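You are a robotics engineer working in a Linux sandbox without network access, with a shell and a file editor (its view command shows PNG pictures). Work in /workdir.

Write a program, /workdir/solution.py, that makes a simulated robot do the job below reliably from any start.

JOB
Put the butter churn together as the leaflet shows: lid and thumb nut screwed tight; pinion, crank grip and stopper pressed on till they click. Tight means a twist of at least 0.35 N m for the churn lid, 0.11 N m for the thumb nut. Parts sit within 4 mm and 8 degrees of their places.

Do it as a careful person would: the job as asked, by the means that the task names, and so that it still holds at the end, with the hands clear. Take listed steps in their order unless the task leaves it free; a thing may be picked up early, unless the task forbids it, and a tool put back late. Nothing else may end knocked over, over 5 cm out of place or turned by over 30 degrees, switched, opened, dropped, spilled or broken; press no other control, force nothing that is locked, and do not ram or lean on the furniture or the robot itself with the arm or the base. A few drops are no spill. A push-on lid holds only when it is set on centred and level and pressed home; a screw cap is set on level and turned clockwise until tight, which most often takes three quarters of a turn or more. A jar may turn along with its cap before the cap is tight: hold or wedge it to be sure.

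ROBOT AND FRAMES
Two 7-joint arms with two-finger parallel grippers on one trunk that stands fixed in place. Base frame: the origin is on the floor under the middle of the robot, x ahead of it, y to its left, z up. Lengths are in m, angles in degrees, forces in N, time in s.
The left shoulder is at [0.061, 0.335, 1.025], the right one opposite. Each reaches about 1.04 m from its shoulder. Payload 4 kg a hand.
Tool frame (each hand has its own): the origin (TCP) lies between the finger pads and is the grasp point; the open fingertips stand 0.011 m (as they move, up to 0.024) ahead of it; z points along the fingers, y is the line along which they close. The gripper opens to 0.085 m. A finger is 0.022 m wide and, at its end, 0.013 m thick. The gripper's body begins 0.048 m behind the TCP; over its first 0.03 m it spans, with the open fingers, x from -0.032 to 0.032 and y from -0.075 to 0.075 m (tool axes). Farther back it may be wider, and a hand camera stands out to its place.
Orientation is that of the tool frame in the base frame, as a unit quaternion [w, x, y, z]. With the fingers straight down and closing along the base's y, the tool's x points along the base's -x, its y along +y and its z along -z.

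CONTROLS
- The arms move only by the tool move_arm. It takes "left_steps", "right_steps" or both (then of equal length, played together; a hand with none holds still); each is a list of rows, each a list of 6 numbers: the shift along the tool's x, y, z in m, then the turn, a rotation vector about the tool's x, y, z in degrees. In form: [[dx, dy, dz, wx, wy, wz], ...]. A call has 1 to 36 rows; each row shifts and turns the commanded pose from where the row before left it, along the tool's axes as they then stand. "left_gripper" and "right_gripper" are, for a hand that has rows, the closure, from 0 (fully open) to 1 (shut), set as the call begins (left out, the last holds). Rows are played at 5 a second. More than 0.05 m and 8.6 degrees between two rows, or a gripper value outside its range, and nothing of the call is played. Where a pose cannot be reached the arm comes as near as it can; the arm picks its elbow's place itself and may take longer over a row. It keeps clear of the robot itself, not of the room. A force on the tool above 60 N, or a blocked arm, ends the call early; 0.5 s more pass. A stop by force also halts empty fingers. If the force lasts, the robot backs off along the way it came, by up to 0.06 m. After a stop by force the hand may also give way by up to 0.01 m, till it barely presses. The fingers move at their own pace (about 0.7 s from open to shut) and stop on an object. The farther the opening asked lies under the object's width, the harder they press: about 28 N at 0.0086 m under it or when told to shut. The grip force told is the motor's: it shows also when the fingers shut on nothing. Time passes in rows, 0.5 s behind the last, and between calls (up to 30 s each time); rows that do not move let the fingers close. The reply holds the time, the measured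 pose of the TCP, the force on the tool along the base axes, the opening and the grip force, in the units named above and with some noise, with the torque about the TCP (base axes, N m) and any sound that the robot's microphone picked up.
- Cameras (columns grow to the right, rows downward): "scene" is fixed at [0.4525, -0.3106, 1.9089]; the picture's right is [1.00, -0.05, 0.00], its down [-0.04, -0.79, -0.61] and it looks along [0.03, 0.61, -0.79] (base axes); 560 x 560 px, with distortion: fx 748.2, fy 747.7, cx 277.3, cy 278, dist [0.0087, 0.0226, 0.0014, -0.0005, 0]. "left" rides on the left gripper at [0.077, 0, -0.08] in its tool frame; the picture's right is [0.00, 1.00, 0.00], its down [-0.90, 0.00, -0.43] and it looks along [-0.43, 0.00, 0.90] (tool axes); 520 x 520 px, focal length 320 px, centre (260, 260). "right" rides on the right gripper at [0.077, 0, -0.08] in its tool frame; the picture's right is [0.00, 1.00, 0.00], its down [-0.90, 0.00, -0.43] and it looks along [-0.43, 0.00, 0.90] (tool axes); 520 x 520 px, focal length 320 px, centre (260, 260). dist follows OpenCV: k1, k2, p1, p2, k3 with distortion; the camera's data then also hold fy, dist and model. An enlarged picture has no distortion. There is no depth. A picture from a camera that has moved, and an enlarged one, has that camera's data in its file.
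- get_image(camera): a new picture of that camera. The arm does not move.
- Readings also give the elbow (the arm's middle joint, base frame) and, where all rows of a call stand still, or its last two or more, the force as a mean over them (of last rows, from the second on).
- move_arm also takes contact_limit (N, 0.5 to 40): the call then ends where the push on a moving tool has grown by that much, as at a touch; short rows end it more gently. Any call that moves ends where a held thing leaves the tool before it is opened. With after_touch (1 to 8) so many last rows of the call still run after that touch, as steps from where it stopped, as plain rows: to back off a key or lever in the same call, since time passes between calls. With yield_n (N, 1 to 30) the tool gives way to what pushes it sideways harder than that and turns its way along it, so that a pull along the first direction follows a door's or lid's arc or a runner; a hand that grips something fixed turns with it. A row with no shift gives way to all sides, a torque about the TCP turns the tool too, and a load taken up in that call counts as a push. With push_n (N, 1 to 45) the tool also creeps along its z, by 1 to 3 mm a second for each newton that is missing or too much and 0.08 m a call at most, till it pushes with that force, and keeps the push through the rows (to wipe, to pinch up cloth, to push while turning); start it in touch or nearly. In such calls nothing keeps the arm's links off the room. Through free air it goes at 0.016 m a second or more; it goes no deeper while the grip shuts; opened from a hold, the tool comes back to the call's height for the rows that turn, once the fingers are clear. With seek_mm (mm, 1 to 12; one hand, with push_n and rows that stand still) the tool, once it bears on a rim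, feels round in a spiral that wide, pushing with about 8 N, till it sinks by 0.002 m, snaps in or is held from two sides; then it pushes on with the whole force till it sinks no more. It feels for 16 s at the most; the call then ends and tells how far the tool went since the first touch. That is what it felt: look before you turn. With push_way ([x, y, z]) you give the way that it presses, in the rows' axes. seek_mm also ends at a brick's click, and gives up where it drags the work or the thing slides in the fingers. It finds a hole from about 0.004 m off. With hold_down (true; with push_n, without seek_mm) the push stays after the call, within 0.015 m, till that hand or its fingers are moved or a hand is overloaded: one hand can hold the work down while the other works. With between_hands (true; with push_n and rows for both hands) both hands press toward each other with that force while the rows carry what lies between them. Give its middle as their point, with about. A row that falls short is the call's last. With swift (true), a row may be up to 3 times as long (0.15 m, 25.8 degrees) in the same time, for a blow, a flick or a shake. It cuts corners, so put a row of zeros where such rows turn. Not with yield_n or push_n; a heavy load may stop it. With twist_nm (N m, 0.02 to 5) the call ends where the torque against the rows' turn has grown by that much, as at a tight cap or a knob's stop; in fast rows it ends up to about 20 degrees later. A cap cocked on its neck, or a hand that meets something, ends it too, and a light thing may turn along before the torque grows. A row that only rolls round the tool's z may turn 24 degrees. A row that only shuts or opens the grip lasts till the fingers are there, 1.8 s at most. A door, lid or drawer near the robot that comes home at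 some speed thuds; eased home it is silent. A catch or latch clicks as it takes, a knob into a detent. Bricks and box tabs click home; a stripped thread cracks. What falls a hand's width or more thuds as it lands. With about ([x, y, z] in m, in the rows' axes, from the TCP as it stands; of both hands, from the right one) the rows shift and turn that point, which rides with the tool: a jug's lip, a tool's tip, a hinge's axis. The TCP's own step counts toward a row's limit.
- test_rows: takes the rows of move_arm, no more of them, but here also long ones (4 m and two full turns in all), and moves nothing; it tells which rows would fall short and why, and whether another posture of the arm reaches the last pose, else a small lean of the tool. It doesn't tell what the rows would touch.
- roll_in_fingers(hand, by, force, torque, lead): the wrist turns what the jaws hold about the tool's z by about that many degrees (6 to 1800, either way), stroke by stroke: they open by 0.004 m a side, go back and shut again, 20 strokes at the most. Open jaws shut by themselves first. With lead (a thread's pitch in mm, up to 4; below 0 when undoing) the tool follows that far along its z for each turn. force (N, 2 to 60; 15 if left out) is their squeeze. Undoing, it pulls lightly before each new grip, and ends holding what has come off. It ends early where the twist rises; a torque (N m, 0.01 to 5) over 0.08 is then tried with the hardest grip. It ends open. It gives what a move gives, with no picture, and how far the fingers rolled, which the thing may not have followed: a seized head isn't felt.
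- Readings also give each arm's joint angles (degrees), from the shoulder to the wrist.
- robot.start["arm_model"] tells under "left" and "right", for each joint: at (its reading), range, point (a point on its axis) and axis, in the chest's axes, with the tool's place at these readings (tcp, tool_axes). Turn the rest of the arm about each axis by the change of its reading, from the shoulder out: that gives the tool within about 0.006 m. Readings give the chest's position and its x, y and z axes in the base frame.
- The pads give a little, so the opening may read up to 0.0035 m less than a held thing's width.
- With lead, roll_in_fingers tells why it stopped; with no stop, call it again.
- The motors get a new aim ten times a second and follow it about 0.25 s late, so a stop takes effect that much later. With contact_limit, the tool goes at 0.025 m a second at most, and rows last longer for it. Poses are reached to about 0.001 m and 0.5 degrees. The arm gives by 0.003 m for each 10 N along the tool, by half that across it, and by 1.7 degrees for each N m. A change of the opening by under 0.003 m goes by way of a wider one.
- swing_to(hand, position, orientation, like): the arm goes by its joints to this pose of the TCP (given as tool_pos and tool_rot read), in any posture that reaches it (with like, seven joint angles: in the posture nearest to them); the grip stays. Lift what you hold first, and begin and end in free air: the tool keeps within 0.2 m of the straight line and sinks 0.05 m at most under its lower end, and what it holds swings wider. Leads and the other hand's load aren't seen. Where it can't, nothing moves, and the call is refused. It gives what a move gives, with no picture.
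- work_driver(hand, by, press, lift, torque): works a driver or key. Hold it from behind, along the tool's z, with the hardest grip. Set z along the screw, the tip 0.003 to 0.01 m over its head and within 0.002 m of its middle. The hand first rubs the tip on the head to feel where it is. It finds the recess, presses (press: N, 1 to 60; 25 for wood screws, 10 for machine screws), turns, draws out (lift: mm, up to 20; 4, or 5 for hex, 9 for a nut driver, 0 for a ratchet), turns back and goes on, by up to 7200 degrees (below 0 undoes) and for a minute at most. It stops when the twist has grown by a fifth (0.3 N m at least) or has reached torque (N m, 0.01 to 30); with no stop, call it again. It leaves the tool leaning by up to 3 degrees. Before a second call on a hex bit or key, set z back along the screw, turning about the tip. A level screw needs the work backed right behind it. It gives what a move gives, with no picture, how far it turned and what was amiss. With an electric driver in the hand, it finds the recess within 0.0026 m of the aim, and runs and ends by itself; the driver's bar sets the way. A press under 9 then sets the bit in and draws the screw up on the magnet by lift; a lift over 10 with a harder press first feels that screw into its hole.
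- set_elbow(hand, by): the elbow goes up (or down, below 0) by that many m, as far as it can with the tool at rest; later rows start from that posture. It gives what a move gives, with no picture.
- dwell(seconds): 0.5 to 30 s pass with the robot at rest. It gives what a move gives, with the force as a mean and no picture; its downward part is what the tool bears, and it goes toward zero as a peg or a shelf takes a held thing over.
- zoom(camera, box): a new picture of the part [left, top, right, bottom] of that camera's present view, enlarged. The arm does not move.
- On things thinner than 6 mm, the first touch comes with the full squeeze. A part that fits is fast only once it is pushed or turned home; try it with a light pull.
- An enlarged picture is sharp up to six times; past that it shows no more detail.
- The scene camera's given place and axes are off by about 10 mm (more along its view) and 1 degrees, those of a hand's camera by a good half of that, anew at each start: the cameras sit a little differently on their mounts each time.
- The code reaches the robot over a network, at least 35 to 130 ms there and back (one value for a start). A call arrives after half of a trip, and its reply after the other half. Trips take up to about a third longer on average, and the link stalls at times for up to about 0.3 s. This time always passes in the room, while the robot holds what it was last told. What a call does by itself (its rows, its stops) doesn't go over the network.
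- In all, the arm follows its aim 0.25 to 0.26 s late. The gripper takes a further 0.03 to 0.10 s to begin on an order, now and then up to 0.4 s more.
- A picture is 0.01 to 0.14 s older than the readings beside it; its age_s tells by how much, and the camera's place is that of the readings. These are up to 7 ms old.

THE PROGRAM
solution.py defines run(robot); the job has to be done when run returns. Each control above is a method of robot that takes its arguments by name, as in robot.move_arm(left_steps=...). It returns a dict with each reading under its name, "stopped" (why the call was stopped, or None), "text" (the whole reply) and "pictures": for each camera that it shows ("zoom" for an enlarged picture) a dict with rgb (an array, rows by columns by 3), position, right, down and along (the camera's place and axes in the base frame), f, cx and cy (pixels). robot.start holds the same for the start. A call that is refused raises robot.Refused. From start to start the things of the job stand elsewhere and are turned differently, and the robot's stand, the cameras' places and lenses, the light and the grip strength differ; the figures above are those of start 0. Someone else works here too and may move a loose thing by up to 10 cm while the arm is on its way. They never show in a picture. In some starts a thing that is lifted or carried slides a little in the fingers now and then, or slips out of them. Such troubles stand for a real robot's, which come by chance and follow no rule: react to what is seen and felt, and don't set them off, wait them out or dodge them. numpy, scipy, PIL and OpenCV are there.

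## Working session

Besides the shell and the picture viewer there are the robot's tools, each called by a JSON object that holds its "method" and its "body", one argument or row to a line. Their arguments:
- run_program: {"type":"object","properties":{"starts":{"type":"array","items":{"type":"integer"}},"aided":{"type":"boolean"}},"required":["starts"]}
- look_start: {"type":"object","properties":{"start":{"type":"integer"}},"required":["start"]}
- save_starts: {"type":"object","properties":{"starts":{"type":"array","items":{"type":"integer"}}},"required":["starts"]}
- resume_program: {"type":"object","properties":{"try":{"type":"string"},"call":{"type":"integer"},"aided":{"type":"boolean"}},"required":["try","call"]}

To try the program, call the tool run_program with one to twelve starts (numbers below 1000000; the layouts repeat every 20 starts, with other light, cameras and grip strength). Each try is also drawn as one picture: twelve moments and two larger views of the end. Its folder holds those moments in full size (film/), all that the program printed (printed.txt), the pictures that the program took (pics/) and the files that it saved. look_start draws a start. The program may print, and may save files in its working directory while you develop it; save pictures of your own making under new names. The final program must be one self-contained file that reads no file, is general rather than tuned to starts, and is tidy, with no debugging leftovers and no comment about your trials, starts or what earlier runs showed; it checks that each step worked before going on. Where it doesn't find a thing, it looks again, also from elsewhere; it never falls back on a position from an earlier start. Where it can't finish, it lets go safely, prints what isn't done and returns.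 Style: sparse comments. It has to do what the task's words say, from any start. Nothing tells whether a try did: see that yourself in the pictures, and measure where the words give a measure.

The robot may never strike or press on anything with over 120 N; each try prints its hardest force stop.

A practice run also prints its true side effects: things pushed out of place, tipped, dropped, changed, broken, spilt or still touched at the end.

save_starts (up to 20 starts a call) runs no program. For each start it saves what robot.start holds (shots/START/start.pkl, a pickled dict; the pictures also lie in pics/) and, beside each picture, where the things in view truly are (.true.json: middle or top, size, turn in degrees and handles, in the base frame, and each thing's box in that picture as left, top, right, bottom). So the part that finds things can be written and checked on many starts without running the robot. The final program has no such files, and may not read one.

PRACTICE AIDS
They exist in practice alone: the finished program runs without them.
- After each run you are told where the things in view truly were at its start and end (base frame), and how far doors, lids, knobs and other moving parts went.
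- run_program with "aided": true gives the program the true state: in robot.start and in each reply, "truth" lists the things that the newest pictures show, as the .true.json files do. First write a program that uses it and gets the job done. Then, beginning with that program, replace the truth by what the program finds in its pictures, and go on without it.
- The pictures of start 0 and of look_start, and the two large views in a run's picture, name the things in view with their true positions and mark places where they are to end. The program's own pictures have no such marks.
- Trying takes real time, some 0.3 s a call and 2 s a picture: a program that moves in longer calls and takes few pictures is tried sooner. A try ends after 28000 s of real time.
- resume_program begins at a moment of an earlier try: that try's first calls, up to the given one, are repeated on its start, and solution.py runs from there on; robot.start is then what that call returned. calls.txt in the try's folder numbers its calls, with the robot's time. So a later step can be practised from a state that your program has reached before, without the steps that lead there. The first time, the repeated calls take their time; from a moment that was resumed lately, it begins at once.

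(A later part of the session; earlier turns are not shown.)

```bash
cd /workdir; ls dev runs; wc -l dev/*.py | tail -30; df -h . | tail -1
```

```text
dev:
a_geom.py
b2_parts.py
b_shapes.py
bl.sh
c2_search.py
c_vision.py
cl.sh
d_hand.py
e0.py
e1.py
e10.py
e11.py
e12.py
e13.py
e14.py
e15.py
e2.py
e3.py
e4.py
e5.py
e6.py
e7.py
e8.py
e9.py
ed.py
f_bench.py
g_job.py
geo.py
lg.sh
lib0.py
mk.py
off.py
ortho.py
ov.py
sum.py
t1.py
t10.py
t11.py
t12.py
t13.py
t14.py
t15.py
t16.py
t17.py
t18.py
t19.py
t2.py
t20.py
t21.py
t22.py
t23.py
t24.py
t25.py
t26.py
t3.py
t4.py
t5.py
t6.py
t7.py
t8.py
t9.py
z_dev.py

runs:
003_start1
004_start0
005_start0
006_start10
006_start12
006_start2
006_start4
006_start5
006_start7
007_start2
008_start10
008_start12
008_start17
008_start4
008_start5
008_start7
009_start2
010_start2
011_start2
012_start2
013_start2
014_start2
015_start2
016_start2
017_start2
018_start2
019_start2
020_start0
020_start1
020_start3
020_start4
020_start5
020_start6
021_start11
021_start13
021_start14
021_start15
021_start16
021_start7
021_start8
021_start9
022_start2
023_start2
024_start10
024_start13
024_start17
024_start2
024_start4
024_start6
025_start0
025_start10
025_start13
025_start17
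025_start4
025_start6
026_start1
026_start3
026_start5
026_start7
026_start8
026_start9
027_start11
027_start12
027_start14
027_start15
027_start16
027_start18
027_start19
028_start20
028_start21
028_start23
028_start25
029_start38
029_start42
029_start44
029_start47
029_start49
030_start20
030_start21
030_start23
030_start25
031_start20
031_start21
031_start23
031_start25
032_start20
032_start22
032_start23
032_start25
032_start26
033_start50
033_start51
033_start52
033_start53
033_start54
033_start55
033_start56
034_start57
034_start58
034_start59
034_start60
034_start61
034_start62
034_start63
035_start64
035_start65
035_start66
035_start67
035_start68
035_start69
035_start70
036_start71
036_start72
036_start73
036_start74
036_start75
036_start76
036_start77
037_start78
037_start79
037_start80
037_start81
037_start82
037_start83
038_start84
038_start85
038_start86
038_start87
038_start88
038_start89
038_start90
038_start91
039_start92
039_start93
039_start94
039_start95
039_start96
039_start97
039_start98
039_start99
    23 dev/ov.py
     4 dev/sum.py
    14 dev/t1.py
    15 dev/t10.py
     9 dev/t11.py
    12 dev/t12.py
     9 dev/t13.py
    12 dev/t14.py
    14 dev/t15.py
    33 dev/t16.py
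     8 dev/t17.py
    16 dev/t18.py
     8 dev/t19.py
    29 dev/t2.py
    29 dev/t20.py
    14 dev/t21.py
    21 dev/t22.py
    16 dev/t23.py
    25 dev/t24.py
     8 dev/t25.py
     8 dev/t26.py
    37 dev/t3.py
     6 dev/t4.py
    29 dev/t5.py
    30 dev/t6.py
     9 dev/t7.py
    21 dev/t8.py
    20 dev/t9.py
   103 dev/z_dev.py
  2718 total
/dev/vda        252G  2.6G   79G   4% /
```

```bash
cd /workdir; cat dev/g_job.py
```

```text
# ----------------------------------------------------------------- the job

class Job(Bench):
    surveyed = False

    def seat(self, name):
        host, place, _ = SEATS[name]
        return self.at[host] @ Pose(np.multiply(place, MM))

    def yaws_for(self, name):
        """The lid and the crank are to end pointing away from the handle, the gear's teeth between the pinion's."""
        if name == "gear":
            phase = wrap(self.at["lid"].yaw - self.at["pinion"].yaw, 36) / 36
            return (np.arange(26) + phase - 0.5) * 360 / 26
        return {"lid": [-6], "crank": [0]}.get(name, range(0, 360, 10))

    def places(self, name):
        return [(yaw, self.seat(name) @ Pose(R=spin(yaw))) for yaw in self.yaws_for(name)]

    def reaches(self, places, in_hand):
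        return any(workable(place @ in_hand.inv()) for _, place in places)

    def upright_grasps(self, name):
        """For a far seat the hand has to lean."""
        places = self.places(name)
        for cost, tool, opening in super().upright_grasps(name):
            yield cost + 15 * (not self.reaches(places, tool.inv() @ self.at[name])), tool, opening

    @property
    def clicked(self):
        return self.hand.heard.rfind("snap") > self.hand.heard.rfind("pop")

    def on_seat(self, name):
        off = self.seat(name).inv() @ self.at[name]
        low, high = -0.009 if name in SCREWED else -0.004, 0.006 if name in PRESSED else 0.003
        turned = name == "crank" and abs(off.yaw) > 20
        return np.hypot(*off.p[:2]) < 0.006 and low < off.p[2] < high and off.tilt < 9 and not turned

    # ---- looking at the churn

    def sight_churn(self, name, swing):
        fit = locate(self.picture_of(name), SHAPES[name], [self.at[name]], 0.012, ON_TABLE, swing)
        if fit.score < (0.3 if np.linalg.norm(fit.pose.p - self.at[name].p) < 0.003 else GOOD):
            self.forget(name)
            self.search(name)
            raise Trouble("the churn is not where it was")
        self.put(name, fit.pose)

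    def shaft_tip(self):
        """The dasher leans a little in its bearing; under the lid only the end of its shaft shows."""
        shape = SHAFT_END if "lid" in self.churn else SHAPES["dasher"]
        guess = Pose(self.seat("dasher").p, spin(self.at["dasher"].yaw))
        view = self.hand.look(guess(shape.middle), 2 * shape.reach + 0.04)
        view.screen(view.screens + self.things(view, ["dasher"]))
        if shape is SHAFT_END:
            fit = locate(view, shape, [Pose(guess.p, spin(bearing(guess.p - view.pose.p)))], 0.007, ON_TABLE[:5] + (0,))
        else:
            fit = best(refine([view], shape, pose, (0.3, 0.3, 0.3, 0.7, 0.7, 8), hinge=(0, 0, 0.012))
                       for pose in leanings(guess, 1.2, 2.6))
        return fit.pose(UP * shape.height)

    def look_over(self, name):
        """Go above a seat and sight the churn, which work on it may have dragged."""
        self.travel(above(self.seat(name).p, self.table + 0.3), WIDEST)
        if "lid" in self.churn:
            self.sight_churn("lid", 20)

    def sight_on_seat(self, name, swing):
        """The best fit of a part on its seat, fast or still loose; the dasher may lean, the crank droops."""
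        seat = self.seat(name)
        if name in self.at:
            seat = seat @ Pose(R=spin(self.at[name].yaw - seat.yaw))
        view = self.picture_of(name, seat, 0.14 if name == "crank" and swing > 30 else 0.035)
        if name == "crank":
            droop = turn((0, 1, 0), 1.5 if "nut" in self.churn else 5)
            guesses, swing = [seat @ Pose(R=spin(a) @ droop) for a in np.arange(-swing, swing + 1, 2)], 0
        elif name == "dasher":
            guesses = leanings(seat, 2.8)
        else:
            heights = (-NUT_TRAVEL, -NUT_TRAVEL / 2) if name == "nut" else (0.003,) if name in PRESSED else ()
            guesses = [seat.raised(height) for height in (0, *heights)]
        return locate(view, SHAPES[name], guesses, 0.006, (1, 1, 0.7, 0.5, 0.5, 5), swing)

    def see_seated(self, name, swing):
        fit = self.sight_on_seat(name, swing)
        self.at[name] = fit.pose
        if name not in PRESSED and not (fit.score > GOOD and self.on_seat(name)):
            self.forget(name)
            raise Trouble("it did not stay on its seat")

    def find(self, name):
        """A part that fell near the churn may have landed on its seat."""
        seat, fit = self.seat(name), Fit(None, 0.0)
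        if np.linalg.norm((self.last_seen.get(name, SHOULDER) - seat.p)[:2]) < 0.05:
            self.look_over(name)
            fit = self.sight_on_seat(name, 180)
        if fit.score > 0.75 or self.search(name):
            if fit.score < GOOD:
                self.last_seen[name] = seat.p
                raise Trouble("it is nowhere to be seen")
            self.at[name] = fit.pose

    # ---- fitting

    def hover(self, place, target):
        """Bring the held part near `place`, but so that it does not hide `target` from the camera."""
        top = max(self.at[name](SHAPES[name].skin)[:, 2].max() for name in self.churn)
        tool = self.tool_for(place.at_height(top + 0.025))
        camera = tool @ CAMERA
        ray = camera.R @ [0, -0.47 if self.held == "lid" else -0.33, 1]
        self.travel(within_reach(tool.shifted(target - camera.p - ray * (target - camera.p)[2] / ray[2])))

    def insist_on_grip(self):
        self.check_grip()
        if not self.well_held():
            raise Trouble("it has slid in the fingers")

    def set_on(self, name):
        """Slide the held part onto its seat."""
        *_, yaw, place = self.choose((0, self.tool_for(place), self.hand.opening + 0.012, yaw, place)
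                                     for yaw, place in self.places(name))
        host = "lid" if "lid" in self.churn else "jar"
        self.hover(place, self.middle(host))
        self.sight_churn(host, 0 if name == "lid" else 10)
        if name == "grip":
            self.hover(place, self.seat(name).p)
            self.at["crank"] = self.sight_on_seat("crank", 10).pose
        seat = self.seat(name) @ Pose(R=spin(yaw))
        over = seat.shifted(seat.axis * SEATS[name][2] * MM)
        if name == "lid":
            over.p[:2] = self.shaft_tip()[:2]
        self.insist_on_grip()
        self.travel(self.tool_for(over.raised(0.115 if name == "dasher" else 0.035)))
        self.insist_on_grip()
        if name == "bush":
            over.p[:2] = self.shaft_tip()[:2]
        if self.lower(over.raised(0.02 if name == "lid" else 0.006)) or not self.slide_on(seat, over):
            self.hand.go(self.tool_for(self.load.at_height(over.p[2] + 0.025)), speed=0.008)
            raise Trouble("it does not go on")
        self.seated = True

    def slide_on(self, seat, over):
        """Lower the held part from `over`; whether it came to bear on its seat."""
        hand, sought = self.hand, self.held == "bush"
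        for _ in range(6):
            entering = self.load.p[2] > over.p[2] - 0.005 > seat.p[2]
            self.lower(*[over.raised(-0.007)] * int(entering), seat.raised(-0.002))
            before = self.load.p[2]
            if not self.clicked:
                hand.press(7)
            height = self.load.p[2]
            if self.clicked or height < seat.p[2] + (0.004 if self.held == "lid" else 0.002):
                return height > seat.p[2] - 0.004
            if height > before - 0.001:
                if height < over.p[2] - 0.004 or sought:
                    return self.held in PRESSED and height < over.p[2] - 0.004
                hand.press(8, seek_mm=3)
                sought = True
        return False

    def press_home(self):
        for force in (7, 12, 18):
            if not self.clicked:
                self.hand.press(force)
        self.release()

    def regrip_lid(self):
        hand = self.hand
        grasp = hand.pose.turned(spin(180), self.load.p)
        self.release(0.016)
        hand.go(hand.pose.raised(0.085))
        hand.go(*glide(hand.aim, grasp.raised(0.085)))
        hand.lift_elbow()
        hand.go(grasp.raised(0.05), speed=0.015)
        hand.go(grasp, speed=0.005, contact_limit=6)
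        self.close_on("lid", PARTS["lid"].width)
        self.seated = True

    def strain(self, force, angle, pivot):
        """Turn a little further and tell the twist; pressing down keeps the jar from turning along."""
        self.hand.press(force, self.hand.clockwise(angle, pivot, 1.5) + [STILL] * 3)
        return self.hand.read("wrist_torque")[2]

    def screw_lid(self):
        hand, snug, strained = self.hand, False, 0
        for _ in range(40):
            room = wrist_turn(hand.aim) + 275
            if room < 5:
                self.regrip_lid()
            elif not snug:
                snug = hand.press(14, hand.clockwise(room, self.load.p, 8), twist_nm=0.17)
            else:
                strained += 1
                if self.strain(25 if strained < 9 else 35, 4.5, self.load.p) > LID_TWIST:
                    break
        else:
            raise GiveUp("the lid does not get tight")
        if self.seat("lid").p[2] - self.load.p[2] < 0.001:
            raise GiveUp("the lid binds on its thread")
        self.release(0.016)
        self.put("jar", Pose(self.at["lid"].p, self.at["jar"].R).at_height(self.table))
        self.at["lid"] = self.at["jar"].raised(LID_TIGHT)
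        self.churn.append("lid")
        self.travel(Pose(self.at["lid"].p + UP * 0.15, pointing(self.at["jar"].yaw)))
        hand.lift_elbow()
        self.sight_churn("lid", 40)

    def tighten_nut(self):
        """Whether it gets tight; one reading of the twist is too noisy to go by."""
        hand, twists = self.hand, []
        back = max(-150 - wrist_turn(hand.aim), 0)
        hand.go(*glide(hand.aim, hand.aim.turned(spin(back), hand.aim.p)))
        hand.set_fingers(0)
        while len(twists) < 30 and sum(twists[-3:]) / 3 < NUT_TWIST:
            twists.append(self.strain(10, 1.5, hand.aim.p))
        return sum(twists[-3:]) / 3 >= NUT_TWIST

    def screw_nut(self):
        hand, seat = self.hand, self.seat("nut")
        tight = any(hand.roll(1800, 0.07, NUT_PITCH) for _ in range(4)) and self.tighten_nut()
        self.release()
        self.put("lid", self.at["lid"].shifted((self.at["nut"].p - seat.p) * [1, 1, 0]))
        self.look_over("nut")
        self.see_seated("nut", 180)
        if not tight:
            raise Trouble("it does not get tight")
        if seat.p[2] - self.at["nut"].p[2] < NUT_TRAVEL / 2:
            raise GiveUp("the nut binds on its thread")
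        self.churn.append("nut")
        self.square_crank()

    def square_crank(self):
        """The nut drags the crank round; fingers that close about its pin bring it back."""
        for _ in range(12):
            self.at["crank"], seat = self.sight_on_seat("crank", 180).pose, self.seat("crank")
            off = wrap(self.at["crank"].yaw - seat.yaw)
            if abs(off) < 3:
                return
            goal = seat @ Pose(R=spin(off - np.clip(off, -22, 22)))
            tips = goal(np.add(SEATS["grip"][1], (0, 0, 5)) * MM)
            axes = [(abs(lean), pointing(goal.yaw + yaw, lean)) for yaw in (0, 180) for lean in range(-32, 33, 8)]
            tool, wide = self.choose((cost, Pose(tips - R[:, 2] * tip_reach(0.01), R), 0.07) for cost, R in axes)
            self.travel(backed(tool, 0.05), wide)
            if not self.hand.go(tool, speed=0.005, contact_limit=6):
                for opening in (0.04, 0.02, 0.01, 0.06):
                    self.hand.set_fingers(opening)
            self.look_over("crank")
        print("The crank does not point the way that the leaflet shows.")

    def fasten(self, name):
        """Make the part on its seat fast, let go of it and see that it stays there."""
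        if not self.held and (name in SCREWED or name in PRESSED and not self.clicked):
            self.take_hold(name)
            self.seated = True
        if name in SCREWED:
            return self.screw_lid() if name == "lid" else self.screw_nut()
        if self.held:
            self.press_home() if name in PRESSED else self.release(0.022 if name == "dasher" else 0.012)
            self.hand.go(*way_out(self.hand.pose, 0.06), speed=0.02)
            self.see_seated(name, 20)
        if name in PRESSED and not self.clicked:
            raise Trouble("it does not click")
        self.churn.append(name)

    def advance(self, name):
        """Do what comes next for this part."""
        if name not in self.at:
            self.find(name)
        elif self.seated or not self.held and self.on_seat(name):
            self.fasten(name)
        elif not self.held:
            self.pick(name)
        elif self.well_held() and self.reaches(self.places(name), self.in_hand):
            self.set_on(name)
        else:
            self.put_down()

    def look_round(self):
        self.survey()
        self.travel(above(self.at["jar"].p, self.table + 0.28))
        self.sight_churn("jar", 180)
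        self.surveyed = True

    def persist(self, step, done):
        troubles = []
        for _ in range(50):
            if done() or len(troubles) > 13:
                break
            try:
                step()
            except (Trouble, self.robot.Refused) as trouble:
                troubles.append(str(trouble))
                self.awkward.append(self.chosen)
                if isinstance(trouble, Lost):
                    self.lose()
        if not done():
            raise GiveUp(troubles[-1] if troubles else "it cannot be grasped squarely")

    def assemble(self):
        Hand(self.robot, "right").go(PARKED)
        self.persist(self.look_round, lambda: self.surveyed)
        for name in ORDER:
            self.hand.heard = ""
            self.persist(lambda: self.advance(name), lambda: name in self.churn)

    def withdraw(self):
        """Put down what is held and take the hand clear."""
        for _ in range(4):
            try:
                if self.held:
                    self.release(0.016) if self.seated else self.put_down()
                return self.travel(CLEAR)
            except Lost:
                self.lose()
            except Exception as trouble:
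                print("Withdrawing:", trouble)


def run(robot):
    job = Job(robot)
    try:
        job.assemble()
    except Exception as reason:
        print(f"Stopped: {reason}. Not fitted:", ", ".join(name for name in ORDER if name not in job.churn))
    else:
        print("The churn is put together.")
    job.withdraw()
```

```bash
cd /workdir; cat dev/d_hand.py; cat dev/cl.sh
```

```text
# -------------------------------------------------------------------- hand

FINGERS_DOWN = np.diag([-1.0, 1.0, -1.0])
CAMERA = Pose((0.077, 0, -0.08), turn((0, 1, 0), -25.4) @ spin(90))
PICTURE = 520
FOCAL = 320.0
WIDEST = 0.085
SHOULDER = np.array([0.061, 0.335, 1.025])
UPPER_ARM, FOREARM, TOOL_LENGTH, REACH = 0.421, 0.314, 0.31, 0.727
STILL = [0.0] * 6


def pointing(yaw, lean=0.0):
    """Fingers down; `lean` tips them away from the camera's side."""
    return spin(yaw) @ FINGERS_DOWN @ turn((0, 1, 0), -lean)


def tip_reach(opening):
    """How far the fingertips stand ahead of the TCP."""
    return np.sqrt(0.057 ** 2 - (opening / 2 - 0.006) ** 2) - 0.033


def finger_shape(opening):
    half, tip = opening / 2 / MM, tip_reach(opening) / MM
    return Shape([box(64, 150, -100, -48)] + [
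        box(length, thick, z0, z1, at=(0, side * (half + gap + thick / 2), 0))
        for side in (-1, 1) for length, thick, gap, z0, z1 in ((23, 18, -0.5, tip - 39, tip + 0.5),
                                                               (40, 45, 1, -50, tip - 36))])


def hand_boxes(opening, load=None):
    """Opposite corners of boxes about the pads, the rest of the hand and the points `load`; tool frame."""
    half, tip = opening / 2, tip_reach(opening)
    boxes = [(-0.011, half, 0.011, half + 0.014, tip), (-0.011, -half - 0.014, 0.011, -half, tip),
             (-0.02, half, 0.02, half + 0.03, tip - 0.03), (-0.02, -half - 0.03, 0.02, -half, tip - 0.03),
             (-0.032, -0.075, 0.032, 0.075, -0.04), (-0.075, -0.025, 0.11, 0.025, -0.068),
             (-0.05, -0.05, 0.09, 0.05, -0.11)]
    boxes = [[(x0, y0, -0.4), (x1, y1, z1)] for x0, y0, x1, y1, z1 in boxes]
    if load is not None:
        boxes.append([load.min(0), load.max(0)])
    return np.array(boxes)


def lowest(tool, boxes):
    low, high = boxes[:, 0], boxes[:, 1]
    return tool.p[2] + np.minimum(low * tool.R[2], high * tool.R[2]).sum(axis=1).min()


def clearance(tool, boxes, points):
    low, high = boxes[:, 0], boxes[:, 1]
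    P = tool.inv()(points)[:, None]
    out = np.maximum(low - P, P - high)
    return float((np.linalg.norm(np.maximum(out, 0), axis=2) + np.minimum(out.max(axis=2), 0)).min(initial=1))


def backed(tool, rise):
    """The tool drawn back along its axis until it is that much higher."""
    return tool.shifted(tool.axis * max(rise, 0) / tool.axis[2])


def wrist_of(tool):
    return tool.p - TOOL_LENGTH * tool.axis


def distance_out(point):
    return float(np.linalg.norm((point - SHOULDER)[:2]))


def stretch(tool):
    return float(np.linalg.norm(wrist_of(tool) - SHOULDER))


def elbow_of(tool, way=UP):
    """Where the elbow is when it stands out as far as it can toward `way`."""
    span, along = np.clip(stretch(tool), 0.15, UPPER_ARM + FOREARM - MM), unit(wrist_of(tool) - SHOULDER)
    run = (span ** 2 + UPPER_ARM ** 2 - FOREARM ** 2) / (2 * span)
    return SHOULDER + run * along + np.sqrt(UPPER_ARM ** 2 - run ** 2) * unit(way - along * (along @ way))


def reachable(tool, spare=0.0):
    return (distance_out(wrist_of(tool)) > 0.26 and stretch(tool) < REACH - spare
            and angle_between(wrist_of(tool) - elbow_of(tool), tool.axis) < 112)


def wrist_turn(tool):
    """The hand's yaw against the arm's own bearing; the wrist's range is about -340 to 0."""
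    return wrap(bearing(-tool.R[:, 0]) - bearing(tool.p - SHOULDER) + 170) - 170


def workable(tool):
    """Whether the hand can come down to this pose and go back up."""
    return -300 < wrist_turn(tool) < -12 and reachable(tool, 0.012) and reachable(backed(tool, 0.06), 0.012)


def plumb(tool):
    return tool.turned(turn(hinge_between(tool.axis, -UP), 180 - tool.tilt), tool.p)


def swing_between(a, b):
    return wrist_turn(b) + bearing(b.p - SHOULDER) - wrist_turn(a) - bearing(a.p - SHOULDER)


def glide(a, b):
    """Poses after `a` up to `b`, turning the way that the wrist can."""
    swing = swing_between(a, b)
    rest = Rotation.from_matrix((spin(swing) @ a.R).T @ b.R).as_rotvec(degrees=True)
    count = 1 + int(np.linalg.norm((b.p - a.p)[:2]) / 0.03 + (abs(swing) + np.linalg.norm(rest)) / 15)
    return [Pose(a.p + share * (b.p - a.p), spin(share * swing) @ a.R @ turn(rest, share))
            for share in np.linspace(0, 1, count + 1)[1:]]


def within_reach(tool):
    """The nearest pose that the arm can take: less lean toward the shoulder, else nearer or farther."""
    for _ in range(60):
        if reachable(tool):
            break
        out = unit((tool.p - SHOULDER) * [1, 1, 0])
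        if distance_out(wrist_of(tool)) < 0.3:
            tool = tool.shifted(0.005 * out)
        elif tool.axis @ out < -0.01:
            tool = tool.turned(turn(np.cross(out, UP), 1), tool.p)
        else:
            tool = tool.shifted(-0.005 * out)
    return tool


def way_out(tool, rise):
    """Poses that draw the tool back along its axis, as far as the arm lets it."""
    return [within_reach(backed(tool, r)) for r in np.linspace(0, rise, 2 + int(max(rise, 0) / 0.06))[1:]]


class Trouble(Exception):
    """A step did not go as planned; it can be begun afresh."""


class Lost(Trouble):
    """What the hand held has left it."""


class GiveUp(Exception):
    """The job cannot be finished."""


class Hand:
    """One arm. Rows count from the commanded pose, so `aim` keeps an estimate of it."""

    def __init__(self, robot, side):
        self.robot, self.side = robot, side
        self.reply = robot.start
        self.aim = self.pose
        self.mount = Pose()
        self.heard = ""

    def read(self, name):
        return self.reply[f"{self.side}_{name}"]

    @property
    def pose(self):
        w, x, y, z = self.read("tool_rot")
        return Pose(self.read("tool_pos"), Rotation.from_quat([x, y, z, w]).as_matrix())

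    @property
    def opening(self):
        return self.read("opening")

    def note(self, reply):
        self.reply = reply
        self.heard += " " + str(reply.get("heard", ""))
        return reply["stopped"]

    def send(self, rows, **options):
        stopped = self.note(self.robot.move_arm(**{f"{self.side}_steps": np.array(rows).tolist()}, **options))
        for row in rows:
            self.aim = self.aim @ small_move(np.concatenate([row[:3], np.radians(row[3:])]))
        return stopped or ("out of reach" if "out of reach" in self.reply["text"] else None)

    def play(self, rows, opening=None, **options):
        """Returns why the rows ended early, if that is a stop which `options` ask for."""
        grip = {} if opening is None else {f"{self.side}_gripper": float(np.clip(1 - opening / WIDEST, 0, 1))}
        stopped = None
        for i in range(0, len(rows), 36):
            stopped = stopped or self.send(rows[i:i + 36], **grip, **options)
        if np.any(rows) or options:
            before = self.aim.p
            while not (stopped or options) and min(np.linalg.norm(self.pose.p - self.aim.p) - 2 * MM,
                                                   np.linalg.norm(self.pose.p - before) - 0.5 * MM) > 0:
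                before = self.pose.p
                stopped = self.send([STILL] * 2)
            self.follow()
        if stopped:
            self.aim = self.pose
            if "left the tool" in stopped:
                raise Lost("it left the fingers")
            if stopped == "out of reach" or not {"contact_limit", "twist_nm", "seek_mm"} & set(options):
                raise Trouble(stopped)
        return stopped

    def follow(self):
        off = self.aim.inv() @ self.pose
        error = np.concatenate([off.p, Rotation.from_matrix(off.R).as_rotvec()])
        large = np.abs(error) > np.repeat([2 * MM, np.radians(1.2)], 3)
        self.aim = self.aim @ small_move(error * np.where(large, 1, 0.25))

    def rows(self, path, speed=0.03, rate=8.2):
        """Rows through the poses of `path`, each at most `speed` m and `rate` degrees."""
        rows, here = [], self.aim
        for goal in path:
            swing = Rotation.from_matrix(here.R.T @ goal.R).as_rotvec(degrees=True)
            shift = goal.p - here.p
            n = int(max(np.linalg.norm(shift) / speed, np.linalg.norm(swing) / rate)) + 1
            R = here.R
            for _ in range(n):
                rows.append(np.concatenate([R.T @ shift, swing]) / n)
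                R = R @ Rotation.from_rotvec(swing / n, degrees=True).as_matrix()
            here = goal
        return rows

    def go(self, *path, opening=None, speed=0.03, **options):
        rows = self.rows(path, speed)
        return self.play(rows[:-1] + [0.7 * rows[-1], 0.3 * rows[-1], STILL], opening, **options)

    def set_fingers(self, opening):
        self.play([STILL], opening)

    def press(self, force, rows=(STILL,) * 5, **options):
        return self.play(list(rows), push_n=float(force), push_way=(self.aim.R.T @ -UP).tolist(), **options)

    def clockwise(self, angle, pivot, rate):
        """Rows that turn the tool about the upright through `pivot`."""
        turns = np.linspace(0, angle, int(np.ceil(angle / rate)) + 1)[1:]
        return self.rows([self.aim.turned(spin(-a), pivot) for a in turns])

    def roll(self, angle, torque, pitch):
        """Run a nut down between the fingers; whether it came to a stop."""
        stopped = self.note(self.robot.roll_in_fingers(hand=self.side, by=angle, force=20, torque=torque, lead=pitch))
        self.aim = self.pose
        return bool(stopped)

    def lift_elbow(self, sag=0.0):
        if self.pose.tilt > 170 and elbow_of(self.pose)[2] - self.read("elbow")[2] > sag:
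            self.note(self.robot.set_elbow(hand=self.side, by=0.15))
            self.aim = self.pose

    def shows(self, point):
        x, y, z = (self.pose @ CAMERA).inv()(point)
        u, v = FOCAL * x / z, FOCAL * y / z
        return z > 0 and abs(u) < 215 and -215 < v < (170 if abs(u) < 1000 * self.opening - 20 else 25)

    def look(self, point=None, size=None):
        """A picture of `size` m about `point`, or of the camera's whole view."""
        box = (0, 0, PICTURE, PICTURE)
        if point is not None:
            x, y, z = (self.pose @ CAMERA @ self.mount).inv()(point)
            z = max(z, 0.01)
            half = int(np.clip(FOCAL * size / z / 2, 43, PICTURE / 2))
            u, v = np.clip(PICTURE / 2 + FOCAL * np.array([x, y]) / z, half, PICTURE - half).astype(int)
            box = (u - half, v - half, u + half, v + half)
        reply = self.robot.zoom(camera=self.side, box=[int(b) for b in box])
        view = View(reply["pictures"]["zoom"], self.mount)
        view.tool = view.told @ CAMERA.inv()
        view.screen([(finger_shape(self.opening), view.tool)])
        return view


#!/bin/bash
# cl.sh RUN firstcall lastcall [width]
awk -v a=$2 -v b=$3 '{ if (match($0,/#[0-9]+ t/)) n=substr($0,RSTART+1,RLENGTH-3)+0; if (n>=a && n<=b) print }' /workdir/runs/$1/log.txt | sed 's/ el \[[^]]*\]//; s/move_arm //; s/ q7 [-0-9.]*//; s/the force on the tool changed by as much as was asked.*/TOUCH/; s/(left hand)//; s/steps: //; s/contact_limit/cl/; s/{hand: left, by: 1800, force: 20, torque: 0.07, lead: 1.25}//' | cut -c1-${4:-170}
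```

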